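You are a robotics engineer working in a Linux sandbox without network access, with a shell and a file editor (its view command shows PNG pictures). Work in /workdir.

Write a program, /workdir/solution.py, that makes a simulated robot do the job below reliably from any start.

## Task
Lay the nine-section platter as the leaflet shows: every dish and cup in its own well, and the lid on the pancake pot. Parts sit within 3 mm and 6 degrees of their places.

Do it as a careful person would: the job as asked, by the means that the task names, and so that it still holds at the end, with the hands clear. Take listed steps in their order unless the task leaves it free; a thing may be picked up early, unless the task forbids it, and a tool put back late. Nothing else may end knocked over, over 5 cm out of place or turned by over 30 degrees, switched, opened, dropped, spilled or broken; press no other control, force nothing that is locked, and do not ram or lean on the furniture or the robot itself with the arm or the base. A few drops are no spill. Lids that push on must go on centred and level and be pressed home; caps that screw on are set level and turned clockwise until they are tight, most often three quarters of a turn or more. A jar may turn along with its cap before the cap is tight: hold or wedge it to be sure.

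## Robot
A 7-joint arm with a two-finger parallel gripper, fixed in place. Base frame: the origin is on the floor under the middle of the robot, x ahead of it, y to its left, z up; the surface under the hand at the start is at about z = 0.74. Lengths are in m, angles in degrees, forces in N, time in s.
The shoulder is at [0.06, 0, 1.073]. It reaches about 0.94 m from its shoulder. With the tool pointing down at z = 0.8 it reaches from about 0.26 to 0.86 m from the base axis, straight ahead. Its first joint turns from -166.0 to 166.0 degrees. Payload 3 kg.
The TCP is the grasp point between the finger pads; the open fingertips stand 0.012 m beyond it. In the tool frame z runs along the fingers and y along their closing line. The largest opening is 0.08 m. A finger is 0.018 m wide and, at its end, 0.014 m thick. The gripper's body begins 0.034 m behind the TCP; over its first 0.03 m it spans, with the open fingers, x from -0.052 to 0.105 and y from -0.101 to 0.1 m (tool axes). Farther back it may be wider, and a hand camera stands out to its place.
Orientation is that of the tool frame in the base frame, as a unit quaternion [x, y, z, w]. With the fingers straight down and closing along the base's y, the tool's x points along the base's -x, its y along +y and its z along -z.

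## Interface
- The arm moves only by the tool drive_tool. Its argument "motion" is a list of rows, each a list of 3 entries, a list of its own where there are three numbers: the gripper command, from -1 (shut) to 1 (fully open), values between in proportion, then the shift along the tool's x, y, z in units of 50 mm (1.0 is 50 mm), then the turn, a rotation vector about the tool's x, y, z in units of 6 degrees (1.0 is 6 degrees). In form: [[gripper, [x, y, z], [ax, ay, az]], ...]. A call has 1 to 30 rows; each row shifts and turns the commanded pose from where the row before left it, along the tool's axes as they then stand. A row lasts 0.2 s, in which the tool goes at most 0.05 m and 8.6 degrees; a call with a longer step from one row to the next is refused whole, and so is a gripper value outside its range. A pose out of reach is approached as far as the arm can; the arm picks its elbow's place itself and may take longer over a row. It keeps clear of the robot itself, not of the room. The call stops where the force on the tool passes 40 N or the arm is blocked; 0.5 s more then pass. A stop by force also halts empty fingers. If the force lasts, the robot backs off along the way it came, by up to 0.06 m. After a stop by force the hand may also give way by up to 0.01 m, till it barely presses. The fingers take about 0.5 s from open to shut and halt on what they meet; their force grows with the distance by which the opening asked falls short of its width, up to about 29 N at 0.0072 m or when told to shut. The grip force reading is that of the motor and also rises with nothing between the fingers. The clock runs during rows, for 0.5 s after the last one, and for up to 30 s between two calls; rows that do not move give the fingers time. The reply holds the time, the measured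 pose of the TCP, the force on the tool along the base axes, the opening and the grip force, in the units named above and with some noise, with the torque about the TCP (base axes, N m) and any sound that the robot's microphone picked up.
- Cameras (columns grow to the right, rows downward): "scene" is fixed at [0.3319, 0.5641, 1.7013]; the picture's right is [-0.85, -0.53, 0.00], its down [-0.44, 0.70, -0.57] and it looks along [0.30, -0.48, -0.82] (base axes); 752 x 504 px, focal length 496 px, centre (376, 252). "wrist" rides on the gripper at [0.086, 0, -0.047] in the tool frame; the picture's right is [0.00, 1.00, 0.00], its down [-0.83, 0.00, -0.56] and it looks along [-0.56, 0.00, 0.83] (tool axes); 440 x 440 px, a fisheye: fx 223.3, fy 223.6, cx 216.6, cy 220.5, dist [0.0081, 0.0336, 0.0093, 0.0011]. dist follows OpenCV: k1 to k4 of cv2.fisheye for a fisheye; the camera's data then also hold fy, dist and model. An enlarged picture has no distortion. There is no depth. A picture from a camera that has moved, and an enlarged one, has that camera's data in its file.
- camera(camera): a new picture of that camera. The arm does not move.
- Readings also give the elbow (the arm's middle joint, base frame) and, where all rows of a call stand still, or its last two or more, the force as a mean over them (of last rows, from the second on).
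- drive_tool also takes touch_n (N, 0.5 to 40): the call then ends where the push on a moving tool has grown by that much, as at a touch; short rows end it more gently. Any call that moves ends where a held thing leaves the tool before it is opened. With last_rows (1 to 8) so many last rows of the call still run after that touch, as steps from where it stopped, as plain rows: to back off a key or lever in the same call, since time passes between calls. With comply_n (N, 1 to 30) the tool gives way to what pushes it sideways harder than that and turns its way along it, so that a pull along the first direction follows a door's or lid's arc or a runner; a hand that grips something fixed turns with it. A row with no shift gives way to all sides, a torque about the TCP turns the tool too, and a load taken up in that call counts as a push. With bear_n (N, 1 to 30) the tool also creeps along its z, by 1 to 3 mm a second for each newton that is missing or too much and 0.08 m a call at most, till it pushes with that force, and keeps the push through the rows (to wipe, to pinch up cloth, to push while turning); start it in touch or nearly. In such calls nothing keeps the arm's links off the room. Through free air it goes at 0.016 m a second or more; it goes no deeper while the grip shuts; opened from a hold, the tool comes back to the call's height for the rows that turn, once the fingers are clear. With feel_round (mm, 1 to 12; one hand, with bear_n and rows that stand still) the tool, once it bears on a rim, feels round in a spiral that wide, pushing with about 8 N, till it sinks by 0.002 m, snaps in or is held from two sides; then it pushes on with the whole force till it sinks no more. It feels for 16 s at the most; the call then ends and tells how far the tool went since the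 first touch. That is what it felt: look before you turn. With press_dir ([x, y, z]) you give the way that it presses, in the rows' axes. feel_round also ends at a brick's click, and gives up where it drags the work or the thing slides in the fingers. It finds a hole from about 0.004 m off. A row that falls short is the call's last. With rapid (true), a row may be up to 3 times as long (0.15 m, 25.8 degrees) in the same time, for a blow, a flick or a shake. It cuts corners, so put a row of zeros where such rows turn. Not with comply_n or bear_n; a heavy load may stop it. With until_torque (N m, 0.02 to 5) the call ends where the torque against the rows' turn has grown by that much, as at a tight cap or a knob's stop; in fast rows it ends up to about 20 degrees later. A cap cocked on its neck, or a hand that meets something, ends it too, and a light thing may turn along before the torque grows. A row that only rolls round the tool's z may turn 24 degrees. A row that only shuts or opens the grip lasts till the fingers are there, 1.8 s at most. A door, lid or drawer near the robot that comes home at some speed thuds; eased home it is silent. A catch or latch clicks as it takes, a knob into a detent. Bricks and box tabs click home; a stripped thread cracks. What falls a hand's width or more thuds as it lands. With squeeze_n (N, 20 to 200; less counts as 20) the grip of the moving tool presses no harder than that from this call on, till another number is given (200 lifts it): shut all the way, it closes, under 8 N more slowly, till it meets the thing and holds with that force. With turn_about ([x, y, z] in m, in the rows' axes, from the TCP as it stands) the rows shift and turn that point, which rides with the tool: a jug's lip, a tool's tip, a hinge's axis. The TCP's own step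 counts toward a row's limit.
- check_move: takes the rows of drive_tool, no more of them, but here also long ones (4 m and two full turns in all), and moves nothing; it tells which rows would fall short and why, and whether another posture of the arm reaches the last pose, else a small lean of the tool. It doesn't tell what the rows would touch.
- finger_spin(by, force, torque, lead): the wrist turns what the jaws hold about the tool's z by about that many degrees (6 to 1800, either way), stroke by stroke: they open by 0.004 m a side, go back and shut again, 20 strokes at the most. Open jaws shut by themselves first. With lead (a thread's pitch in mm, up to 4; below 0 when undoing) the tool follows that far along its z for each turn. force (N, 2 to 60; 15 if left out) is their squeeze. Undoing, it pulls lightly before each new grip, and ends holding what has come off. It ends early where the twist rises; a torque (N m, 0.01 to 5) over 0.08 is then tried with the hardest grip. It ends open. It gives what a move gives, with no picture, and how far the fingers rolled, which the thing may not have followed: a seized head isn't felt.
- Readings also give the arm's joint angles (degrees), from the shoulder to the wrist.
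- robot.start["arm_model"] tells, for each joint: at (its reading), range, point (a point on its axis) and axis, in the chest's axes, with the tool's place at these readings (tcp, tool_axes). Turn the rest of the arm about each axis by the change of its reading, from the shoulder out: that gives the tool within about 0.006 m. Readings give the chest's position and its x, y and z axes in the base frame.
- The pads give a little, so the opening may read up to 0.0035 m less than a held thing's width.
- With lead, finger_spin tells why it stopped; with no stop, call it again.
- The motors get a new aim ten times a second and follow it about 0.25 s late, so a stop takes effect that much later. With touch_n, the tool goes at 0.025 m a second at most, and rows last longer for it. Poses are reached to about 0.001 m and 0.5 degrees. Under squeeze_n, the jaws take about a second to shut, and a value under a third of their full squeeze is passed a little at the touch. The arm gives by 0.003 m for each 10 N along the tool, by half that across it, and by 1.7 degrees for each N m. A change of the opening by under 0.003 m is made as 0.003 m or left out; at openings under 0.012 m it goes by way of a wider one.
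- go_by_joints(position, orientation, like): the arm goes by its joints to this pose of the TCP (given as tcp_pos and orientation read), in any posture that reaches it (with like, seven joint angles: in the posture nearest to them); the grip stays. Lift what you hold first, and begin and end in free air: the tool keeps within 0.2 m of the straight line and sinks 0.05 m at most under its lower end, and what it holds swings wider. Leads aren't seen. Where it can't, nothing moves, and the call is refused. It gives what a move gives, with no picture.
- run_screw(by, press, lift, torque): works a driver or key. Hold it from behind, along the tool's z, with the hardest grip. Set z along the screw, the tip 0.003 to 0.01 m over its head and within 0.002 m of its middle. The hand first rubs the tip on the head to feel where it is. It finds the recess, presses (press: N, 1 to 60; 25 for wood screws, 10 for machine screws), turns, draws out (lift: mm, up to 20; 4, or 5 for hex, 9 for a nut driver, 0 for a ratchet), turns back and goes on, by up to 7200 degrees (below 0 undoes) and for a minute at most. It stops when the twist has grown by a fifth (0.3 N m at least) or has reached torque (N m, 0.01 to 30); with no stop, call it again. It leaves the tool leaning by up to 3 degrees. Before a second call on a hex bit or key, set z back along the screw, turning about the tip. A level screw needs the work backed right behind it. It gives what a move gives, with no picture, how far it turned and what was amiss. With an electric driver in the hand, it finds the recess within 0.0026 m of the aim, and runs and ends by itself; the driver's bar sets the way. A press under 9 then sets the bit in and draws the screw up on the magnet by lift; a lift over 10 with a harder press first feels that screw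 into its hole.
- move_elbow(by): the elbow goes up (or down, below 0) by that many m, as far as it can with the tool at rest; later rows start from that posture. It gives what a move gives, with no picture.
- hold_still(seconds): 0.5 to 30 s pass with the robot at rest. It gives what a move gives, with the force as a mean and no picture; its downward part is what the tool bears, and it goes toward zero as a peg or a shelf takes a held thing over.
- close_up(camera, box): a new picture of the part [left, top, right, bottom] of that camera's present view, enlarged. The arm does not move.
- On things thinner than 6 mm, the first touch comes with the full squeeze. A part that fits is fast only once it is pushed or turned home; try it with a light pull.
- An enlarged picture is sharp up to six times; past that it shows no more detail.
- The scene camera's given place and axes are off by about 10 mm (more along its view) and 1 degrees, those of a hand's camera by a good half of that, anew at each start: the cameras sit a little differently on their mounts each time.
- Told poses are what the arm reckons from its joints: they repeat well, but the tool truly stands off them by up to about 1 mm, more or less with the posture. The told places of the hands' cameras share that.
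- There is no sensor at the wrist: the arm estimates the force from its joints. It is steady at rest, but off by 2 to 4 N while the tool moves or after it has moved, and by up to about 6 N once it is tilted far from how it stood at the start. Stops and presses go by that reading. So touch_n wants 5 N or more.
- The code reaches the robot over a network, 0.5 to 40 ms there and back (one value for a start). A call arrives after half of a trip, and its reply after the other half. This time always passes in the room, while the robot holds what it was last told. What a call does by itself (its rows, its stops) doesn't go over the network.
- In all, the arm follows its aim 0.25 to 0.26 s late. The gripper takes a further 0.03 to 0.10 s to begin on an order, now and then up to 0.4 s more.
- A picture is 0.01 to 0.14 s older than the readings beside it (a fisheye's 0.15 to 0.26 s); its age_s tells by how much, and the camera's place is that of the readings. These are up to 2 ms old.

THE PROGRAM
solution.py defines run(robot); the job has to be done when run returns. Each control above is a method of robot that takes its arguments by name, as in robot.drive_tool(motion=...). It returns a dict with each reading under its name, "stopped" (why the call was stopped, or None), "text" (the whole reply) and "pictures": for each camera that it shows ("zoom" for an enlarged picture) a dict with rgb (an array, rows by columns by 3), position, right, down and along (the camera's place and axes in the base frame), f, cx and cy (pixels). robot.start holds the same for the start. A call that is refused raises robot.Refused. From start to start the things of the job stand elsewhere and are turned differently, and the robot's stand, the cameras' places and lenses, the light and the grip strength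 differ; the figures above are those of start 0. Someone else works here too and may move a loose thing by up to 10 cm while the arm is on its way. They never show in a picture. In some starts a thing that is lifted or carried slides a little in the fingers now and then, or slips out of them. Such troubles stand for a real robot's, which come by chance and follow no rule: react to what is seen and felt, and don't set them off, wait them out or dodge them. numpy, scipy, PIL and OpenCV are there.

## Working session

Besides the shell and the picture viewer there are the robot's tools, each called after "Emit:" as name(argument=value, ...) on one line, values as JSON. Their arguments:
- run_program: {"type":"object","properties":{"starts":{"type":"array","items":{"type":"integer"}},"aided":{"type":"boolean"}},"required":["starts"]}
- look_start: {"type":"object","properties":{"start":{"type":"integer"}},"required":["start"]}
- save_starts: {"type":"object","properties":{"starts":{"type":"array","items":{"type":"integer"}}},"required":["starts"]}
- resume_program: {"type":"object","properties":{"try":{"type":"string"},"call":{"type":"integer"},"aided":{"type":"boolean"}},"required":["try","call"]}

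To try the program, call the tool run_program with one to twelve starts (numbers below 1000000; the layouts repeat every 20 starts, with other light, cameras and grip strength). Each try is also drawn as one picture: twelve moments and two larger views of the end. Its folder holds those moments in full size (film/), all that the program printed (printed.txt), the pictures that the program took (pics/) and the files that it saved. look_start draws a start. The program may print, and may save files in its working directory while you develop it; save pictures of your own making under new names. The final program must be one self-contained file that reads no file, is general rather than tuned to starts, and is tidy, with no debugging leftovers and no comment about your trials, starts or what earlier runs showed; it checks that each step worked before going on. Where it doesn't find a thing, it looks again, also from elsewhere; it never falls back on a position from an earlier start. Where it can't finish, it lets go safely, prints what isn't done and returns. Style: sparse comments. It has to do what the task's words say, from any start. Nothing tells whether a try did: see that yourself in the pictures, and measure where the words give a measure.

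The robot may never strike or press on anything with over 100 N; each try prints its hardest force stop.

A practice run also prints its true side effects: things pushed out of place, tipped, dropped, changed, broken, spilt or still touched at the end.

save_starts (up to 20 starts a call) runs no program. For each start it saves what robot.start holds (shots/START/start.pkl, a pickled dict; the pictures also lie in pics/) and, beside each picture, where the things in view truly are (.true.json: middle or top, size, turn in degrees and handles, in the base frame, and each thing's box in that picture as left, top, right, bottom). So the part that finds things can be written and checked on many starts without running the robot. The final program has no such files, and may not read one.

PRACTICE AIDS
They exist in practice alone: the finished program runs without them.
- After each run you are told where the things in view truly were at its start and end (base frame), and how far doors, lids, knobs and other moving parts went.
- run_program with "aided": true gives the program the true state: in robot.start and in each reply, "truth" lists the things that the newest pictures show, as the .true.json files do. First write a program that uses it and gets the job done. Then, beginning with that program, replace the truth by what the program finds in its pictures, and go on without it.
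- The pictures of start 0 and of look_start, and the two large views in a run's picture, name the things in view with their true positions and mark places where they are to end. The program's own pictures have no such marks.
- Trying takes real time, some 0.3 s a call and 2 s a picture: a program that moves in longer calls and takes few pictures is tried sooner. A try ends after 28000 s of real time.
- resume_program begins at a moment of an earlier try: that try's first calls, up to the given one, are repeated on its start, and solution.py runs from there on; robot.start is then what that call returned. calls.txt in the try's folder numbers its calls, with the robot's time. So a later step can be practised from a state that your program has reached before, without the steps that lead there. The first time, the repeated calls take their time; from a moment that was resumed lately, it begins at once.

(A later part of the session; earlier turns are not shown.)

Emit:
run_program(starts=[0,3], aided=true)

```text
start 0: the program ran to its end; ended at 1857 s after 1366 calls; force stops 0; side effects: none; picture: runs/008_start0/film.png
truly, at the start (base frame, m): lacquer platter middle [0.587, 0.015, 0.751], turned -22.0 degrees; carrot dish middle [0.633, -0.379, 0.759], turned -92.0 degrees; cucumber dish middle [0.733, 0.447, 0.759], turned -80.0 degrees; beef dish middle [0.725, -0.383, 0.759], turned -92.0 degrees; egg yolk dish middle [0.642, 0.432, 0.759], turned 100.0 degrees; cabbage dish middle [0.73, -0.273, 0.759], turned 88.0 degrees; shrimp dish middle [0.752, 0.339, 0.759], turned 100.0 degrees; mushroom dish middle [0.638, -0.269, 0.759], turned -92.0 degrees; pepper dish middle [0.661, 0.323, 0.759], turned -80.0 degrees; mustard cup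 middle [0.534, -0.24, 0.761], turned -2.0 degrees; chilli paste cup middle [0.535, 0.439, 0.761], turned 10.0 degrees; pesto cup middle [0.562, 0.281, 0.761], turned 10.0 degrees; bean paste cup middle [0.527, -0.4, 0.761], turned -2.0 degrees; pancake pot middle [0.53, -0.32, 0.764], turned -2.0 degrees; pancake pot lid middle [0.548, 0.36, 0.759], turned 10.0 degrees
truly, at the end (base frame, m): lacquer platter middle [0.587, 0.015, 0.751], turned -22.0 degrees; carrot dish middle [0.656, -0.013, 0.765], turned -112.0 degrees; cucumber dish middle [0.656, 0.044, 0.765], turned -67.0 degrees; beef dish middle [0.615, 0.084, 0.765], turned -22.0 degrees; egg yolk dish middle [0.559, 0.083, 0.765], turned 23.0 degrees; cabbage dish middle [0.518, 0.044, 0.765], turned 67.0 degrees; shrimp dish middle [0.517, -0.014, 0.765], turned 113.0 degrees; mushroom dish middle [0.558, -0.054, 0.765], turned 158.0 degrees; pepper dish middle [0.616, -0.054, 0.765], turned -157.0 degrees; mustard cup middle [0.641, -0.114, 0.767], turned 65.0 degrees; chilli paste cup middle [0.717, 0.069, 0.767], turned 31.0 degrees; pesto cup middle [0.533, 0.144, 0.767], turned -27.0 degrees; bean paste cup middle [0.457, -0.039, 0.767], turned 66.0 degrees; pancake pot middle [0.587, 0.014, 0.77], turned 156.0 degrees; pancake pot lid middle [0.547, 0.365, 0.759], turned 11.0 degrees
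n it
pepper dish: it does not sit in its place
pepper dish: no steady view of it
pepper dish: no steady view of it
pepper dish: no steady view of it
pepper dish: no steady view of it
pepper dish: no steady view of it
pepper dish: no steady view of it
mushroom dish: its place has moved
mushroom dish: its place has moved
bean paste cup: it is not seen in the fingers
chilli paste cup: its place has moved
chilli paste cup: its place has moved
chilli paste cup: its place has moved
chilli paste cup: its place has moved
chilli paste cup: its place has moved
chilli paste cup: it is not seen in the fingers
chilli paste cup: its place has moved
mustard cup: its place has moved
mustard cup: its place has moved
mustard cup: it is not seen in the fingers
pancake pot: its place has moved
lid: it is not seen in the fingers
lid: it is not seen in the fingers
lid: it is not seen in the fingers
lid: it is not seen in the fingers
lid: it is not seen in the fingers
lid: it is not seen in the fingers
lid: it is not seen in the fingers
pepper dish: no steady view of it
pepper dish: no steady view of it
pepper dish: no steady view of it
pepper dish: no steady view of it
pepper dish: no steady view of it
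pepper dish: no steady view of it
pepper dish: no steady view of it
chilli paste cup: its place has moved
chilli paste cup: its place has moved
chilli paste cup: it is not seen in the fingers
chilli paste cup: its place has moved
chilli paste cup: its place has moved
chilli paste cup: its place has moved
chilli paste cup: its place has moved
lid: it is not seen in the fingers
lid: it is not seen in the fingers
lid: it is not seen in the fingers
lid: it is not seen in the fingers
lid: it is not seen in the fingers
lid: it is not seen in the fingers
lid: it is not seen in the fingers
pepper dish: no steady view of it
pepper dish: no steady view of it
pepper dish: no steady view of it
pepper dish: no steady view of it
pepper dish: no steady view of it
pepper dish: no steady view of it
pepper dish: no steady view of it
chilli paste cup: its place has moved
chilli paste cup: its place has moved
lid: it is not seen in the fingers
lid: it is not seen in the fingers
lid: it is not seen in the fingers
lid: it is not seen in the fingers
lid: it is not seen in the fingers
lid: it is not seen in the fingers
lid: it is not seen in the fingers
Not done: the beef dish is not in its place; the pepper dish is not in its place; the chilli paste cup is not in its place; the lid is not in its place

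start 3: the program ran to its end; ended at 2751 s after 2413 calls; force stops 0; side effects: none; picture: runs/008_start3/film.png
truly, at the start (base frame, m): lacquer platter middle [0.592, 0.164, 0.751], turned -58.0 degrees; carrot dish middle [0.653, -0.231, 0.759], turned -90.0 degrees; cucumber dish middle [0.738, 0.576, 0.759], turned -88.0 degrees; beef dish middle [0.745, -0.231, 0.759], turned -90.0 degrees; egg yolk dish middle [0.646, 0.573, 0.759], turned 92.0 degrees; cabbage dish middle [0.745, -0.121, 0.759], turned 90.0 degrees; shrimp dish middle [0.741, 0.466, 0.759], turned 92.0 degrees; mushroom dish middle [0.653, -0.121, 0.759], turned -90.0 degrees; pepper dish middle [0.649, 0.463, 0.759], turned -88.0 degrees; mustard cup middle [0.548, -0.096, 0.761], turned 0.0 degrees; chilli paste cup middle [0.54, 0.595, 0.761], turned 2.0 degrees; pesto cup middle [0.545, 0.435, 0.761], turned 2.0 degrees; bean paste cup middle [0.548, -0.256, 0.761], turned 0.0 degrees; pancake pot middle [0.548, -0.176, 0.764], turned 0.0 degrees; pancake pot lid middle [0.542, 0.515, 0.759], turned 2.0 degrees; grey topping tray middle [0.643, -0.176, 0.747], turned -90.0 degrees
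truly, at the end (base frame, m): lacquer platter middle [0.592, 0.164, 0.751], turned -58.0 degrees; carrot dish middle [0.655, 0.203, 0.765], turned -58.0 degrees; cucumber dish middle [0.608, 0.237, 0.765], turned -13.0 degrees; beef dish middle [0.552, 0.228, 0.765], turned 32.0 degrees; egg yolk dish middle [0.52, 0.181, 0.765], turned 77.0 degrees; cabbage dish middle [0.529, 0.124, 0.765], turned 122.0 degrees; shrimp dish middle [0.575, 0.092, 0.765], turned 167.0 degrees; mushroom dish middle [0.633, 0.101, 0.765], turned -148.0 degrees; pepper dish middle [0.665, 0.148, 0.765], turned -103.0 degrees; mustard cup middle [0.728, 0.134, 0.767], turned -43.0 degrees; chilli paste cup middle [0.541, 0.594, 0.761], turned 2.0 degrees; pesto cup middle [0.542, 0.44, 0.761], turned 33.0 degrees; bean paste cup middle [0.561, 0.028, 0.767], turned 33.0 degrees; pancake pot middle [0.592, 0.164, 0.77], turned 32.0 degrees; pancake pot lid middle [0.554, 0.524, 0.759], turned -177.0 degrees; grey topping tray middle [0.643, -0.176, 0.747], turned -90.0 degrees
 it
carrot dish: no steady view of it
carrot dish: no steady view of it
mushroom dish: no steady view of it
mushroom dish: no steady view of it
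mushroom dish: no steady view of it
mushroom dish: no steady view of it
mushroom dish: no steady view of it
mushroom dish: no steady view of it
mushroom dish: no steady view of it
pesto cup: its place is not in view
pesto cup: its place has moved
pesto cup: its place is not in view
pesto cup: its place is not in view
pesto cup: its place has moved
pesto cup: its place has moved
pesto cup: its place has moved
chilli paste cup: no steady view of it
chilli paste cup: no steady view of it
chilli paste cup: no steady view of it
chilli paste cup: no steady view of it
chilli paste cup: no steady view of it
chilli paste cup: no steady view of it
chilli paste cup: no steady view of it
lid: it is not seen in the fingers
lid: it is not seen in the fingers
lid: it is not seen in the fingers
lid: it is not seen in the fingers
lid: it is not seen in the fingers
lid: it is not seen in the fingers
lid: it is not seen in the fingers
carrot dish: no steady view of it
carrot dish: no steady view of it
carrot dish: no steady view of it
carrot dish: no steady view of it
carrot dish: no steady view of it
carrot dish: no steady view of it
carrot dish: no steady view of it
mushroom dish: no steady view of it
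mushroom dish: no steady view of it
mushroom dish: no steady view of it
mushroom dish: no steady view of it
mushroom dish: no steady view of it
mushroom dish: no steady view of it
mushroom dish: no steady view of it
pesto cup: its place is not in view
pesto cup: its place is not in view
pesto cup: its place has moved
pesto cup: its place has moved
pesto cup: its place has moved
pesto cup: its place has moved
pesto cup: its place has moved
chilli paste cup: no steady view of it
chilli paste cup: no steady view of it
chilli paste cup: no steady view of it
chilli paste cup: no steady view of it
chilli paste cup: no steady view of it
chilli paste cup: no steady view of it
chilli paste cup: no steady view of it
lid: it is not seen in the fingers
lid: it is not seen in the fingers
lid: it is not seen in the fingers
lid: it is not seen in the fingers
lid: it is not seen in the fingers
lid: it is not seen in the fingers
lid: it is not seen in the fingers
Not done: the carrot dish is not in its place; the mushroom dish is not in its place; the pesto cup is not in its place; the chilli paste cup is not in its place; the lid is not in its place
```

```bash
cd /workdir; ls -la runs/008_start0 | head -20; du -sh runs/008*; df -h /workdir | tail -1; head -150 runs/008_start0/log.txt | cut -c1-220
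```

```text
total 1780
drwxr-xr-x  4 agent agent    4096 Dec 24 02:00 .
drwxr-xr-x 13 agent agent    4096 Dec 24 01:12 ..
-rw-r--r--  1 agent agent   30439 Jan  1  1970 calls.txt
drwxr-xr-x  2 agent agent    4096 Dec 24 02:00 film
-rw-r--r--  1 agent agent 1465435 Jan  1  1970 film.png
-rw-r--r--  1 agent agent  208387 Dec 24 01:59 log.txt
drwxr-xr-x  2 agent agent   36864 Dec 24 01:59 pics
-rw-r--r--  1 agent agent    2538 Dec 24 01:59 printed.txt
-rw-r--r--  1 agent agent   51814 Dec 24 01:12 solution.py
136M	runs/008_start0
294M	runs/008_start3
/dev/vda        252G  2.1G   80G   3% /
  0    0.0 FIND_PLATTER
  1    2.1  move True [ 550.   30. 1000.] psi -0 tw 4 err [ 0.2  0.  -0.6]  w 0.08
  3    4.4  move True [585.8   9.  950. ] psi -0 tw 1 err [-0.2  0.5 -0.2]  w 0.08
  5    7.9  move True [585.8   9.  900. ] psi -80 tw 81 err [ 0.1 -0.1  0.3]  w 0.08
  7   13.8  move True [585.8   9.  950. ] psi 90 tw -89 err [-0.2  0.1  1.2]  w 0.08
  9   17.4  move True [585.8   9.  900. ] psi 170 tw -169 err [-0.2  0.   0.1]  w 0.08
 11   21.0  move True [600. 339. 970.] psi 90 tw -58 err [1.1 0.3 0.1]  w 0.08
 12   21.0   measure tray [643.4 375.0 740.1] y9.8 t0.0 was [644.0 375.0 740.0] y10.5 t0.0 a0.98  TRUE [642. 376. 740.] y-80.0 t0
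 12   21.0   measure pepper dish [662.3 322.2 744.0] y9.9 t0.0 was [662.0 322.5 744.0] y10.0 t0.0 a0.99 c0.06 TRUE [661. 323. 744.] y10.0 t0
 12   21.0   measure egg yolk dish [643.6 430.4 744.0] y-170.0 t0.0 was [644.0 430.5 744.0] y-170.0 t0.0 a0.99 c0.05 TRUE [642. 432. 744.] y190.0 t0
 12   21.0   measure cucumber dish [735.1 446.3 744.0] y9.9 t0.0 was [734.0 447.0 744.0] y10.0 t0.0 a0.91 c0.13 TRUE [733. 447. 744.] y10.0 t0
 12   21.0   measure shrimp dish [753.0 338.0 744.0] y-170.3 t0.0 was [753.5 339.0 744.0] y-170.0 t0.0 a0.99 c0.09 TRUE [752. 339. 744.] y190.0 t0
 12   21.0   measure pesto cup [563.5 279.5 744.0] y0.0 t0.0 was [563.0 279.0 744.0] y0.0 t0.0 a0.97 c0.09 TRUE [562. 281. 744.] y10.0 t0
 12   21.0   measure chilli paste cup [536.3 438.9 739.4] y0.1 t3.8 was [536.0 436.5 744.0] y0.0 t0.0 a1.00 c0.40 TRUE [535. 439. 744.] y10.0 t0
 12   21.0   measure lid [549.3 358.7 744.0] y0.0 t0.0 was [549.5 358.5 744.0] y0.0 t0.0 a0.96 c0.10 TRUE [548. 360. 744.] y10.0 t0
 13   29.6  move True [ 600. -321.  970.] psi -90 tw 59 err [ 0.6 -0.2  0.2]  w 0.08
 14   29.6   measure tray [625.5 -324.8 740.1] y177.8 t0.0 was [626.0 -324.0 740.0] y178.5 t0.0 a0.97  
 14   29.6   measure carrot dish [633.3 -379.7 744.0] y-2.5 t0.0 was [633.5 -379.5 744.0] y-5.0 t0.0 a0.98 c0.08 TRUE [ 633. -379.  744.] y-2.0 t0
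 14   29.6   measure beef dish [725.8 -383.4 744.0] y-1.8 t0.0 was [725.0 -384.0 744.0] y0.0 t0.0 a0.97 c0.15 TRUE [ 725. -383.  744.] y-2.0 t0
 14   29.6   measure cabbage dish [729.6 -273.4 744.0] y177.9 t0.0 was [729.5 -273.0 744.0] y180.0 t0.0 a0.98 c0.23 TRUE [ 730. -273.  744.] y178.0 t0
 14   29.6   measure mushroom dish [637.5 -269.8 744.0] y-2.3 t0.0 was [638.0 -270.0 744.0] y0.0 t0.0 a0.99 c0.24 TRUE [ 638. -269.  744.] y-2.0 t0
 14   29.6   measure mustard cup [533.9 -241.2 744.0] y0.0 t0.0 was [533.0 -240.0 744.0] y0.0 t0.0 a0.98 c0.02 TRUE [ 534. -240.  744.] y-2.0 t0
 14   29.6   measure bean paste cup [527.3 -401.4 744.0] y0.0 t0.0 was [527.0 -400.5 744.0] y0.0 t0.0 a0.88 c0.02 TRUE [ 527. -400.  744.] y-2.0 t0
 14   29.6   measure pancake pot [530.6 -320.9 744.0] y-0.0 t0.0 was [530.0 -321.0 744.0] y0.0 t0.0 a1.00 c0.07 TRUE [ 530. -320.  744.] y-2.0 t0
 14   29.6 SURVEY mount [3.9 0.7 3.1] [ 0.09  0.12 -0.  ] [587.3 13.5 740.0] y-22.2 t0.0 [] 2
 14   29.6 LAY cucumber dish
 14   29.6 PULL_TRAY tray
 15   37.8  move True [613.4 375.  970. ] psi 90 tw -56 err [1.9 0.5 1.6]  w 0.08
 16   37.8   measure tray [643.4 374.8 740.1] y9.7 t0.0 was [643.4 375.0 740.1] y9.8 t0.0 a0.96  TRUE [642. 376. 740.] y-80.0 t0
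 16   37.8   measure cucumber dish [735.0 445.7 744.0] y10.1 t0.0 was [735.1 446.3 744.0] y9.9 t0.0 a0.97 c0.07 TRUE [733. 447. 744.] y10.0 t0
 16   37.8   measure egg yolk dish [643.9 430.2 744.0] y-170.3 t0.0 was [643.6 430.4 744.0] y-170.0 t0.0 a0.99 c0.06 TRUE [642. 432. 744.] y190.0 t0
 16   37.8   measure shrimp dish [753.1 337.7 744.0] y-170.3 t0.0 was [753.0 338.0 744.0] y-170.3 t0.0 a0.99 c0.05 TRUE [752. 339. 744.] y190.0 t0
 16   37.8   measure pepper dish [662.4 322.0 744.0] y9.8 t0.0 was [662.3 322.2 744.0] y9.9 t0.0 a0.99 c0.18 TRUE [661. 323. 744.] y10.0 t0
 16   37.8   measure pesto cup [563.5 279.8 744.0] y0.0 t0.0 was [563.5 279.5 744.0] y0.0 t0.0 a0.97 c0.11 TRUE [562. 281. 744.] y10.0 t0
 16   37.8   measure chilli paste cup None was [536.3 438.9 739.4] y0.1 t3.8 a0.96 c0.69 TRUE [535. 439. 744.] y10.0 t0
 16   37.8   measure lid [549.4 358.6 744.0] y0.0 t0.0 was [549.3 358.7 744.0] y0.0 t0.0 a0.97 c0.07 TRUE [548. 360. 744.] y10.0 t0
 17   40.5  move True [487.  378.5 849.1] psi 100 tw -58 err [ 0.4 -0.2  0.7]  w 0.0224
 18   42.5  move True [487.  378.5 809.1] psi 100 tw -58 err [-0.1  0.2  0.5]  w 0.0224
 19   45.4  move True [487.  378.5 759.1] psi 100 tw -58 err [-0.1  0.5  0.3] {'touch_n': 6.0} w 0.0224
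 21   49.0  move True [437.7 369.9 759.1] psi 100 tw -55 err [0.3 0.4 0.4]  w 0.0029
 23   52.2  move True [437.9 370.1 834.3] psi 100 tw -55 err [ 0.  -0.3 -0.5]  w 0.0219
 24   54.7  move True [567.7 367.5 970. ] psi 90 tw -54 err [-0.1 -0.6 -0.3]  w 0.0219
 25   54.7   measure tray [594.6 367.2 740.1] y10.0 t0.0 was [597.7 367.5 740.1] y9.7 t0.0 a0.97  TRUE [593. 368. 740.] y-80.0 t0
 25   54.7   measure cucumber dish [686.0 438.4 744.0] y10.4 t0.0 was [689.4 438.4 744.0] y10.1 t0.0 a0.97 c0.07 TRUE [684. 439. 744.] y10.0 t0
 25   54.7   measure egg yolk dish [594.8 422.5 744.0] y-170.1 t0.0 was [598.2 422.8 744.0] y-170.3 t0.0 a0.99 c0.06 TRUE [594. 424. 744.] y190.0 t0
 25   54.7   measure shrimp dish [704.5 330.5 744.0] y-170.2 t0.0 was [707.5 330.4 744.0] y-170.3 t0.0 a1.00 c0.06 TRUE [703. 331. 744.] y190.0 t0
 25   54.7   measure pepper dish [613.7 314.4 744.0] y10.1 t0.0 was [616.7 314.6 744.0] y9.8 t0.0 a0.99 c0.17 TRUE [612. 315. 744.] y10.0 t0
 25   54.7   measure pesto cup [515.0 271.9 744.0] y0.0 t0.0 was [517.8 272.4 744.0] y0.0 t0.0 a0.97 c0.02 TRUE [513. 273. 744.] y10.0 t0
 25   54.7   measure lid [500.7 350.7 744.0] y0.0 t0.0 was [503.7 351.3 744.0] y0.0 t0.0 a0.97 c0.07 TRUE [499. 351. 744.] y10.0 t0
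 26   57.3  move True [686.  438.4 846.5] psi 100 tw -65 err [-0.2 -0.3 -0.2]  w 0.0733
 27   57.3   measure cucumber dish [685.4 438.2 744.0] y9.9 t0.0 was [686.0 438.4 744.0] y10.4 t0.0 a1.00 c0.17 TRUE [684. 439. 744.] y10.0 t0
 27   57.3   measure egg yolk dish [594.7 422.1 744.0] y-170.0 t0.0 was [594.8 422.5 744.0] y-170.1 t0.0 a1.00 c0.16 TRUE [594. 424. 744.] y190.0 t0
 27   57.3 PICK cucumber dish
 28   58.5  move True [685.4 438.2 826.5] psi 100 tw -65 err [ 0.3 -0.1  0.6]  w 0.0733
 29   61.6  move True [685.4 438.2 771.5] psi 100 tw -65 err [0.4 0.1 0.1] {'touch_n': 6.0} w 0.0733
 31   64.6  move True [685.6 438.3 824.5] psi 100 tw -65 err [0.2 0.  0.1]  w 0.0547
 32   64.6   hold [ 0.8  0.4 27.3] lean [-0.1  0.2] yaw 0.1 a0.96 w 0.0547 [685.5 437.4 797.3] y9.9 t0.1 TRUE [684. 439. 797.] y10.0 t0
 32   64.6 PUT cucumber dish
 33   67.8  move True [656.3  43.4 824.4] psi 113 tw -109 err [-0.2  0.1  0.6]  w 0.0547
 34   67.8   hold [ 0.4  0.4 27.4] lean [0.1 0.2] yaw -0.0 a0.96 w 0.0547 [655.8 42.9 797.6] y22.4 t0.0 TRUE [655.  45. 797.] y22.0 t0
 34   67.8   platter True [587.2 12.9 740.4] y-22.1 t0.1 n117 a0.88 TRUE [587.  15. 740.] y-22.0 t0
 35   69.0  move True [656.2  42.5 824.4] psi 113 tw -109 err [ 0.3 -0.   0. ]  w 0.0547
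 36   71.1  move True [656.2  42.6 794. ] psi 113 tw -109 err [ 0.2  0.  -0.2] {'touch_n': 6.0} w 0.0547
 37   71.1   hold [ 0.4  0.2 27.3] lean [-0.1  0.3] yaw -0.0 a0.97 w 0.0547 [656.3 42.0 766.5] y22.8 t0.2 TRUE [655.  44. 766.] y23.0 t0
 37   71.1   platter True [587.2 12.8 740.6] y-22.1 t0.1 n121 a0.84 TRUE [587.  15. 740.] y-22.0 t0
 38   72.3  move True [656.1  42.4 793.9] psi 113 tw -109 err [ 0.3  0.2 -0. ]  w 0.0547
 39   73.9    stop: stopped in row 5: the force on the tool changed by as much as was asked; the commanded pose now lies on the row's line, as far along as the tool got | F [1.3, 1.2, 0.6] w 0.0547 | 
 39   73.9  move False [656.1  42.4 772.9] psi 113 tw -109 err [ 0.2 -0.3  4.6] {'touch_n': 6.0} w 0.0547
 39   73.9 RELEASE cucumber dish off [0.1 -0.4 -0.4] y-0.1 t0.2 open 0.065
 41   77.1  move True [656.4  42.5 852.6] psi 113 tw -109 err [ 0.1 -0.4 -0.2]  w 0.0648
 42   77.1   platter True [586.9 12.7 740.3] y-22.2 t0.1 n201 a0.91 TRUE [587.  15. 740.] y-22.0 t0
 42   77.1   measure cucumber dish [656.1 41.5 750.4] y22.9 t0.0 was [656.2 41.5 750.2] y22.8 t0.2 a0.99 c0.18 TRUE [656.  44. 750.] y23.0 t0
 42   77.1 LAY carrot dish
 43   80.5  move True [ 633.3 -379.7  846.5] psi 88 tw -121 err [-0.1 -0.1  0.2]  w 0.0728
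 44   80.5   measure carrot dish [632.8 -380.4 744.0] y-2.1 t0.0 was [633.3 -379.7 744.0] y-2.5 t0.0 a1.00 c0.19 TRUE [ 633. -379.  744.] y-2.0 t0
 44   80.5   measure beef dish [725.1 -383.7 744.0] y-2.0 t0.0 was [725.8 -383.4 744.0] y-1.8 t0.0 a1.00 c0.14 TRUE [ 725. -383.  744.] y-2.0 t0
 44   80.5   measure mushroom dish [637.1 -270.2 744.0] y-2.3 t0.0 was [637.5 -269.8 744.0] y-2.3 t0.0 a0.97 c0.34 TRUE [ 638. -269.  744.] y-2.0 t0
 44   80.5   measure bean paste cup [526.4 -401.6 744.0] y0.0 t0.0 was [527.3 -401.4 744.0] y0.0 t0.0 a1.00 c0.25 TRUE [ 527. -400.  744.] y-2.0 t0
 44   80.5 PICK carrot dish
 45   82.4  move True [ 632.8 -380.4  826.5] psi 88 tw -122 err [-0.   0.5  0.4]  w 0.0728
 46   85.5  move True [ 632.8 -380.4  771.5] psi 88 tw -122 err [0.1 0.  0.3] {'touch_n': 6.0} w 0.0728
 48   88.5  move True [ 632.9 -380.4  824.6] psi 88 tw -122 err [ 0.3  0.4 -0.3]  w 0.0547
 49   88.5   hold [ 0.9  0.4 27.6] lean [-0. -0.] yaw -0.2 a0.90 w 0.0547 [632.7 -381.0 796.7] y-2.1 t0.2 TRUE [ 633. -379.  797.] y-2.0 t0
 49   88.5 PUT carrot dish
 50   91.7  move True [656.8 -14.8 824.7] psi 68 tw -69 err [-0.6 -0.5  1. ]  w 0.0547
 51   91.7   hold [ 1.1  0.7 27.1] lean [-0.2  0. ] yaw 0.0 a0.93 w 0.0547 [655.0 -15.9 798.6] y-21.8 t0.3 TRUE [655. -14. 798.] y-22.0 t0
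 51   91.7   platter True [586.5 13.3 740.2] y-22.0 t0.1 n122 a0.84 TRUE [587.  15. 740.] y-22.0 t0
 52   92.8  move True [656.8 -13.9 824.7] psi 68 tw -69 err [-0.1  0.3  0.3]  w 0.0547
 53   95.0  move True [656.8 -13.9 793.5] psi 68 tw -69 err [ 0.2 -0.2  0.6] {'touch_n': 6.0} w 0.0547
 54   95.0   hold [ 1.2  0.4 27.6] lean [-0.2  0.1] yaw -0.1 a0.98 w 0.0547 [656.2 -15.1 766.5] y-22.2 t0.3 TRUE [656. -13. 766.] y-22.0 t0
 54   95.0   platter True [586.5 13.5 740.6] y-21.9 t0.1 n105 a0.75 TRUE [587.  15. 740.] y-22.0 t0
 55   96.2  move True [656.5 -13.5 794.4] psi 68 tw -69 err [-0.3  0.1  0.1]  w 0.0547
 56   97.8    stop: stopped in row 5: the force on the tool changed by as much as was asked; the commanded pose now lies on the row's line, as far along as the tool got | F [-1.0, 0.1, 0.9] w 0.0547 | 
 56   97.8  move False [656.5 -13.5 773.4] psi 68 tw -69 err [-0.  -0.7  4.1] {'touch_n': 6.0} w 0.0547
 56   97.8 RELEASE carrot dish off [0.3 -0.6 -0.9] y-0.1 t0.2 open 0.065
 58  101.1  move True [656.3 -13.7 852.5] psi 68 tw -69 err [-0.6 -0.8  0.3]  w 0.0648
 59  101.1   platter True [586.9 13.2 740.4] y-22.2 t0.1 n212 a0.90 TRUE [587.  15. 740.] y-22.0 t0
 59  101.1   measure carrot dish [656.1 -14.7 750.6] y-22.0 t0.0 was [655.8 -15.0 749.9] y-22.0 t0.3 a0.98 c0.40 TRUE [656. -13. 750.] y-22.0 t0
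 59  101.1 LAY egg yolk dish
 60  104.7  move True [594.7 422.1 846.5] psi 100 tw -62 err [-0.9 -0.4 -0.6]  w 0.0728
 61  104.7   measure egg yolk dish [595.1 422.4 744.0] y-170.1 t0.0 was [594.7 422.1 744.0] y-170.0 t0.0 a1.00 c0.11 TRUE [594. 424. 744.] y190.0 t0
 61  104.7   measure lid [499.5 350.3 741.7] y0.0 t0.8 was [500.7 350.7 744.0] y0.0 t0.0 a0.99 c0.29 TRUE [499. 351. 744.] y10.0 t0
 61  104.7 PICK egg yolk dish
 62  105.9  move True [595.1 422.4 826.5] psi 100 tw -62 err [ 0.1 -0.2  0.1]  w 0.0728
 63  109.0  move True [595.1 422.4 771.5] psi 100 tw -62 err [-0.2 -0.1 -0.5] {'touch_n': 6.0} w 0.0728
 65  112.0  move True [595.  422.3 824.6] psi 100 tw -62 err [-0.4 -0.2  0. ]  w 0.0547
 66  112.0   hold [ 0.4  0.4 27. ] lean [0. 0.] yaw 0.4 a0.98 w 0.0547 [594.3 421.6 797.6] y-169.9 t0.1 TRUE [593. 423. 797.] y190.0 t0
 66  112.0 PUT egg yolk dish
 67  115.6  move True [558.4  81.8 824.1] psi 22 tw -13 err [ 0.9 -0.1 -1. ]  w 0.0547
 68  115.6   hold [ 0.8  0.3 26.8] lean [-0.  0.] yaw 0.4 a0.97 w 0.0547 [558.5 81.7 796.3] y113.0 t0.1 TRUE [559.  83. 796.] y113.0 t0
 68  115.6   platter True [587.2 13.9 740.6] y-22.1 t0.1 n93 a0.84 TRUE [587.  15. 740.] y-22.0 t0
 69  116.8  move True [559.   82.7 824.1] psi 23 tw -13 err [ 0.6  0.3 -0.5]  w 0.0547
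 70  118.9  move True [559.   82.7 793.3] psi 23 tw -13 err [ 0.3 -0.5 -0.3] {'touch_n': 6.0} w 0.0547
 71  118.9   hold [ 0.6  0.5 27. ] lean [-0.1  0. ] yaw 0.4 a0.96 w 0.0547 [558.5 82.4 766.0] y113.0 t0.1 TRUE [559.  83. 766.] y113.0 t0
 71  118.9   platter True [587.2 13.7 740.9] y-22.1 t0.1 n93 a0.84 TRUE [587.  15. 740.] y-22.0 t0
 72  120.1  move True [558.8  82.3 793.7] psi 22 tw -13 err [ 0.6 -0.1 -0.1]  w 0.0547
 73  121.7    stop: stopped in row 5: the force on the tool changed by as much as was asked; the commanded pose now lies on the row's line, as far along as the tool got | F [0.4, -0.4, 0.6] w 0.0547 | 
 73  121.7  move False [558.8  82.3 772.7] psi 22 tw -13 err [0.4 0.1 4.3] {'touch_n': 6.0} w 0.0547
 73  121.7 RELEASE egg yolk dish off [-0.1 -0.5 -0.7] y0.1 t0.4 open 0.065
 75  124.8  move True [558.8  82.3 852. ] psi 22 tw -13 err [-0.3 -0.2  0. ]  w 0.0648
 76  124.8   platter True [587.5 13.8 740.6] y-22.1 t0.1 n163 a0.88 TRUE [587.  15. 740.] y-22.0 t0
 76  124.8   measure egg yolk dish [559.0 82.5 750.5] y112.8 t0.0 was [558.6 82.7 750.0] y113.0 t0.4 a0.99 c0.26 TRUE [559.  83. 750.] y113.0 t0
 76  124.8 LAY beef dish
 77  129.4  move True [ 725.1 -383.7  846.5] psi -92 tw 62 err [ 1.   0.3 -1.1]  w 0.0728
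 78  129.4   measure beef dish [725.0 -383.5 744.0] y-2.0 t0.0 was [725.1 -383.7 744.0] y-2.0 t0.0 a1.00 c0.17 TRUE [ 725. -383.  744.] y-2.0 t0
 78  129.4 PICK beef dish
 79  130.6  move True [ 725.  -383.5  826.5] psi -92 tw 62 err [ 0.9  0.2 -0.1]  w 0.0728
 80  133.7  move True [ 725.  -383.5  771.5] psi -92 tw 62 err [-0.1 -0.  -0. ] {'touch_n': 6.0} w 0.0728
 81  135.0 TROUBLE the fingers did not close on it
 81  135.0 LET_GO
 82  137.1  move True [ 725.  -383.5  850. ] psi -92 tw 62 err [-0.1  0.3  0.2]  w 0.0
 82  137.1 LAY beef dish
 83  138.2  move True [ 725.  -383.5  846.5] psi -92 tw 62 err [-0.2 -0.2  0.1]  w 0.073
 84  138.2   measure beef dish None was [725.0 -383.5 744.0] y-2.0 t0.0 a0.00 c2.29 TRUE [ 639. -380.  744.] y-2.0 t0
 84  138.2   measure beef dish [638.5 -380.9 744.0] y-2.4 t0.0 was [638.0 -380.5 744.0] y0.0 t0.0 a1.00 c0.19 TRUE [ 639. -380.  744.] y-2.0 t0
 85  140.4  move True [ 638.5 -380.9  846.5] psi -92 tw 59 err [ 0.  -0.3 -0.6]  w 0.073
 86  140.4   measure beef dish [639.1 -380.6 744.1] y-2.1 t0.0 was [638.5 -380.9 744.0] y-2.4 t0.0 a1.00 c0.10 TRUE [ 639. -380.  744.] y-2.0 t0
 86  140.4   measure bean paste cup [526.5 -401.4 744.0] y0.0 t0.0 was [526.4 -401.6 744.0] y0.0 t0.0 a0.99 c0.24 TRUE [ 527. -400.  744.] y-2.0 t0
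 86  140.4 PICK beef dish
 87  141.6  move True [ 639.1 -380.6  826.6] psi -92 tw 59 err [-0.2 -0.3 -0.6]  w 0.073
 88  144.7  move True [ 639.1 -380.6  771.6] psi -92 tw 59 err [-0.4 -0.3  0.3] {'touch_n': 6.0} w 0.073
 90  147.8  move True [ 638.9 -380.8  824.5] psi -92 tw 59 err [-0.3  0.4 -0. ]  w 0.0547
 91  147.8   hold [ 0.8  0.2 27.1] lean [ 0.4 -0.1] yaw 0.1 a0.96 w 0.0547 [638.8 -379.6 797.4] y-2.1 t0.4 TRUE [ 639. -379.  797.] y-2.0 t0
 91  147.8 PUT beef dish
 92  151.3  move True [616.5  82.5 824.3] psi -22 tw 31 err [ 1.   0.8 -0.2]  w 0.0547
 93  151.3   hold [ 0.8  0.2 27.4] lean [ 0.1 -0.1] yaw -0.0 a0.95 w 0.0547 [616.7 83.7 796.7] y67.8 t0.2 TRUE [617.  84. 796.] y68.0 t0
 93  151.3   platter True [587.3 13.5 740.8] y-22.0 t0.1 n100 a0.74 TRUE [587.  15. 740.] y-22.0 t0
 94  152.5  move True [616.   82.3 824.3] psi -22 tw 30 err [ 0.9  0.1 -0.3]  w 0.0547
 95  154.6  move True [616.   82.4 794.1] psi -22 tw 30 err [-0.2 -0.1  0.3] {'touch_n': 6.0} w 0.0547
 96  154.6   hold [ 0.5  0.4 27.7] lean [ 0.2 -0.1] yaw -0.1 a0.99 w 0.0547 [615.4 82.8 766.7] y67.9 t0.2 TRUE [615.  83. 766.] y68.0 t0
```

View /workdir/runs/008_start0/film.png

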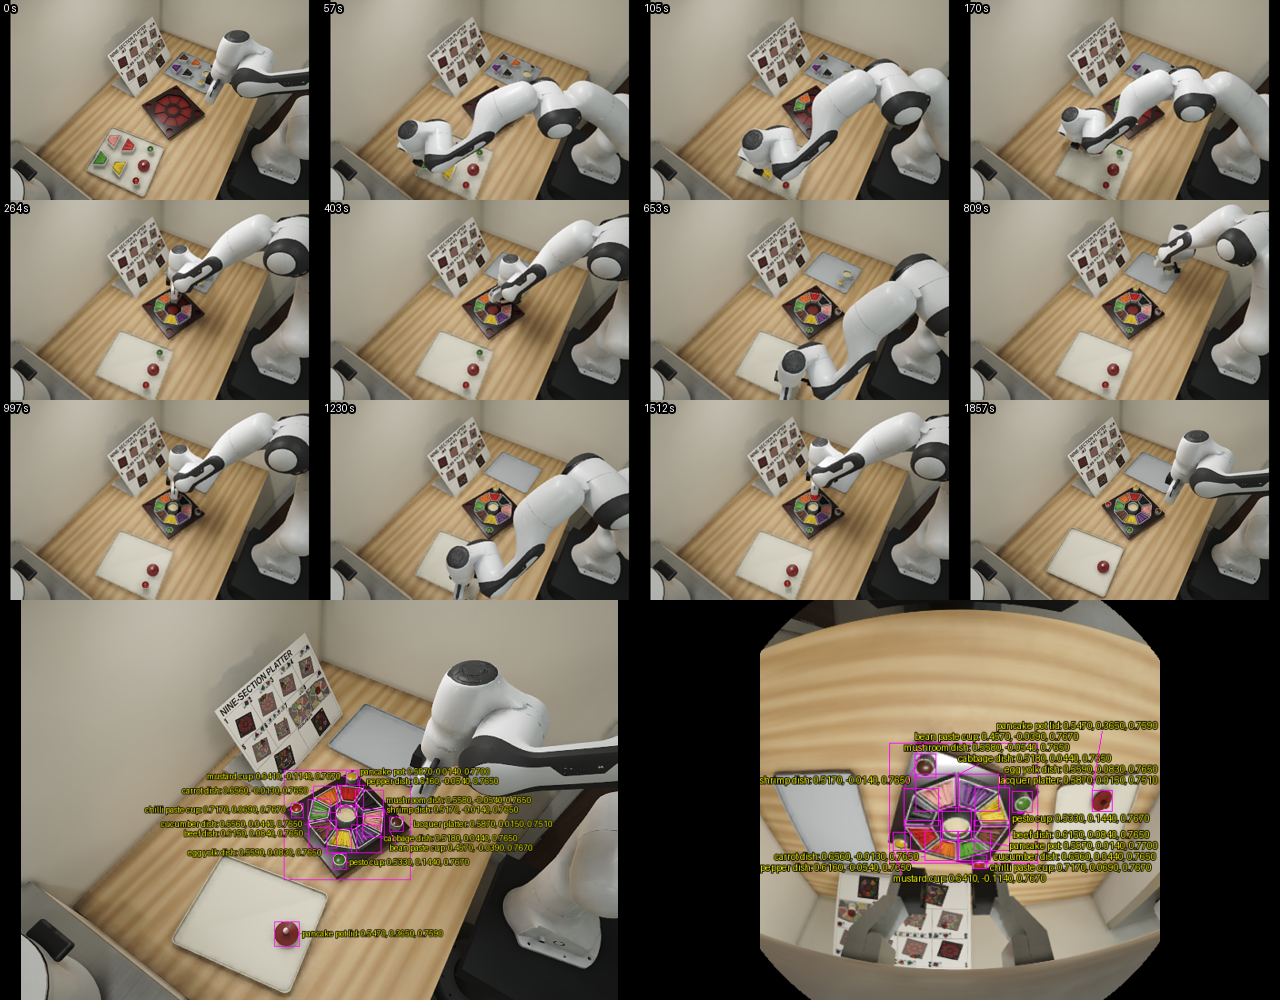

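```bash
cd /workdir; ls runs/008_start0/pics | head -8; ls runs/008_start0/pics | wc -l; ls runs/008_start3/pics | wc -l; cat runs/008_start0/pics/002_wrist.json; echo; cat runs/008_start0/printed.txt | tail -3; grep -n "None was" runs/008_start0/log.txt | awk '{print $5,$6,$7}' | sort | uniq -c;  grep -c . runs/008_start*/log.txt; grep "None was" runs/008_start0/log.txt | cut -c1-150 | awk 'NR%6==1' | head -30; grep "None was" runs/008_start3/log.txt | cut -c1-150 | awk 'NR%14==1' | head -30
```

```text
000_scene.json
000_scene.png
000_wrist.json
000_wrist.png
002_wrist.json
002_wrist.png
004_wrist.json
004_wrist.png
922
2000
{"position": [0.4644, 0.0304, 1.0468], "right": [0.0023, 1.0, -0.0007], "down": [0.8258, -0.0015, 0.5639], "along": [0.5639, -0.0019, -0.8258], "f": 223.3, "cx": 216.6, "cy": 220.5, "fy": 223.6, "dist": [0.0081, 0.0336, 0.0093, 0.0011], "model": "fisheye", "age_s": 0.204}
lid: it is not seen in the fingers
lid: it is not seen in the fingers
Not done: the beef dish is not in its place; the pepper dish is not in its place; the chilli paste cup is not in its place; the lid is not in its place
      1 beef dish None
      1 chilli paste cup
    123 dish None was
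      1 paste cup None
runs/008_start0/log.txt:2215
runs/008_start3/log.txt:4165
 16   37.8   measure chilli paste cup None was [536.3 438.9 739.4] y0.1 t3.8 a0.96 c0.69 TRUE [535. 439. 744.] y10.0 t0
168  246.5   measure pepper dish None was [615.9 -55.7 750.4] y-67.1 t0.0 a0.99 c0.54 TRUE [616. -54. 750.] y-67.0 t0
192  267.3   measure pepper dish None was [616.0 -55.6 750.2] y-67.1 t0.0 a0.98 c0.56 TRUE [616. -54. 750.] y-67.0 t0
216  288.2   measure pepper dish None was [615.9 -55.8 750.1] y-67.1 t0.0 a0.99 c0.54 TRUE [616. -54. 750.] y-67.0 t0
240  309.0   measure pepper dish None was [616.2 -55.8 750.5] y-67.1 t0.0 a0.90 c0.58 TRUE [616. -54. 750.] y-67.0 t0
264  329.9   measure pepper dish None was [616.0 -55.8 750.3] y-67.1 t0.0 a0.59 c0.23 TRUE [616. -54. 750.] y-67.0 t0
288  351.6   measure pepper dish None was [615.9 -55.7 750.1] y-67.1 t0.0 a1.00 c0.58 TRUE [616. -54. 750.] y-67.0 t0
699  993.3   measure pepper dish None was [616.2 -55.5 750.2] y-67.1 t0.0 a0.94 c0.55 TRUE [616. -54. 750.] y-67.0 t0
723 1015.5   measure pepper dish None was [615.8 -55.8 749.9] y-67.1 t0.0 a0.99 c0.53 TRUE [616. -54. 750.] y-67.0 t0
747 1038.0   measure pepper dish None was [616.2 -55.6 749.8] y-67.1 t0.0 a0.93 c0.50 TRUE [616. -54. 750.] y-67.0 t0
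771 1060.3   measure pepper dish None was [615.9 -55.6 749.7] y-67.1 t0.0 a1.00 c0.59 TRUE [616. -54. 750.] y-67.0 t0
795 1082.9   measure pepper dish None was [615.8 -55.7 749.7] y-67.2 t0.0 a1.00 c0.53 TRUE [616. -54. 750.] y-67.0 t0
819 1105.3   measure pepper dish None was [616.0 -55.6 749.8] y-67.1 t0.0 a0.99 c0.53 TRUE [616. -54. 750.] y-67.0 t0
843 1127.6   measure pepper dish None was [616.0 -55.8 750.2] y-67.0 t0.0 a0.90 c0.51 TRUE [616. -54. 750.] y-67.0 t0
1066 1481.5   measure pepper dish None was [616.0 -55.7 750.1] y-67.1 t0.0 a0.99 c0.58 TRUE [616. -54. 750.] y-67.0 t0
1090 1503.3   measure pepper dish None was [616.3 -55.6 750.2] y-67.1 t0.0 a0.97 c0.61 TRUE [616. -54. 750.] y-67.0 t0
1114 1525.0   measure pepper dish None was [616.0 -55.6 750.0] y-67.1 t0.0 a1.00 c0.62 TRUE [616. -54. 750.] y-67.0 t0
1138 1546.8   measure pepper dish None was [615.8 -55.9 750.0] y-67.1 t0.0 a0.98 c0.52 TRUE [616. -54. 750.] y-67.0 t0
1162 1568.5   measure pepper dish None was [616.0 -55.6 750.0] y-67.1 t0.0 a0.97 c0.58 TRUE [616. -54. 750.] y-67.0 t0
1186 1590.4   measure pepper dish None was [616.0 -55.7 749.9] y-67.2 t0.0 a1.00 c0.58 TRUE [616. -54. 750.] y-67.0 t0
1210 1612.0   measure pepper dish None was [616.0 -55.7 749.8] y-67.1 t0.0 a0.99 c0.62 TRUE [616. -54. 750.] y-67.0 t0
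 60  110.2   measure carrot dish None was [655.0 204.9 750.1] y32.3 t0.2 a0.97 c0.68 TRUE [655. 203. 750.] y32.0 t0
116  158.8   measure carrot dish None was [655.5 204.1 749.7] y32.1 t0.0 a0.98 c0.85 TRUE [655. 203. 750.] y32.0 t0
170  208.0   measure carrot dish None was [655.2 203.9 749.8] y32.2 t0.0 a0.92 c0.75 TRUE [655. 203. 750.] y32.0 t0
338  427.0   measure mushroom dish None was [632.2 101.8 750.2] y-57.5 t0.0 a0.87 c0.52 TRUE [633. 101. 750.] y-58.0 t0
394  475.6   measure mushroom dish None was [632.2 101.5 749.9] y-57.6 t0.0 a0.99 c0.60 TRUE [633. 101. 750.] y-58.0 t0
663  851.0   measure chilli paste cup None was [370.3 588.3 744.0] y0.0 t0.0 a0.89 c0.47 TRUE [370. 589. 744.] y2.0 t0
719  889.2   measure chilli paste cup None was [370.5 588.8 744.0] y0.0 t0.0 a0.98 c0.61 TRUE [370. 589. 744.] y2.0 t0
775  927.6   measure chilli paste cup None was [370.3 588.8 744.0] y0.0 t0.0 a0.35 c0.45 TRUE [370. 589. 744.] y2.0 t0
829  968.5   measure pancake pot None was [548.2 -175.0 743.9] y-0.0 t0.0 a0.47 c0.53 TRUE [ 548. -176.  744.] y0.0 t0
1010 1211.1   measure carrot dish None was [655.1 203.9 749.9] y32.2 t0.0 a0.98 c0.72 TRUE [655. 203. 750.] y32.0 t0
1064 1263.0   measure carrot dish None was [655.2 204.4 749.7] y32.2 t0.0 a0.99 c0.71 TRUE [655. 203. 750.] y32.0 t0
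1118 1313.8   measure carrot dish None was [655.2 203.9 749.9] y32.2 t0.0 a0.90 c0.78 TRUE [655. 203. 750.] y32.0 t0
1172 1366.7   measure mushroom dish None was [632.7 100.7 750.3] y-57.6 t0.0 a0.96 c0.79 TRUE [633. 101. 750.] y-58.0 t0
1228 1416.7   measure mushroom dish None was [632.6 100.7 750.1] y-57.6 t0.0 a1.00 c0.69 TRUE [633. 101. 750.] y-58.0 t0
1284 1466.4   measure mushroom dish None was [632.8 100.6 750.2] y-57.6 t0.0 a0.96 c0.82 TRUE [633. 101. 750.] y-58.0 t0
1493 1744.0   measure chilli paste cup None was [370.7 588.4 744.0] y0.0 t0.0 a0.98 c0.58 TRUE [370. 589. 744.] y2.0 t0
1549 1784.1   measure chilli paste cup None was [370.6 588.5 744.0] y0.0 t0.0 a0.98 c0.57 TRUE [370. 589. 744.] y2.0 t0
1605 1824.1   measure chilli paste cup None was [370.8 588.6 744.0] y0.0 t0.0 a0.94 c0.61 TRUE [370. 589. 744.] y2.0 t0
1742 2014.4   measure carrot dish None was [655.4 203.9 749.7] y32.1 t0.0 a0.98 c0.72 TRUE [655. 203. 750.] y32.0 t0
1798 2061.7   measure carrot dish None was [655.4 203.8 749.8] y32.1 t0.0 a0.94 c0.73 TRUE [655. 203. 750.] y32.0 t0
1850 2113.5   measure carrot dish None was [655.2 204.0 749.7] y32.1 t0.0 a0.98 c0.81 TRUE [655. 203. 750.] y32.0 t0
1908 2173.1   measure mushroom dish None was [632.7 100.8 750.4] y-57.6 t0.0 a0.83 c0.76 TRUE [633. 101. 750.] y-58.0 t0
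1964 2224.5   measure mushroom dish None was [632.7 100.7 750.1] y-57.6 t0.0 a0.98 c0.72 TRUE [633. 101. 750.] y-58.0 t0
2020 2275.3   measure mushroom dish None was [632.5 100.7 750.1] y-57.6 t0.0 a0.99 c0.67 TRUE [633. 101. 750.] y-58.0 t0
2210 2526.2   measure chilli paste cup None was [370.6 588.6 744.0] y0.0 t0.0 a0.42 c0.27 TRUE [370. 590. 744.] y2.0 t0
2266 2564.2   measure chilli paste cup None was [370.7 588.9 744.0] y0.0 t0.0 a0.95 c0.56 TRUE [370. 590. 744.] y2.0 t0
2322 2601.9   measure chilli paste cup None was [370.4 589.2 744.0] y0.0 t0.0 a0.75 c0.50 TRUE [370. 590. 744.] y2.0 t0
```

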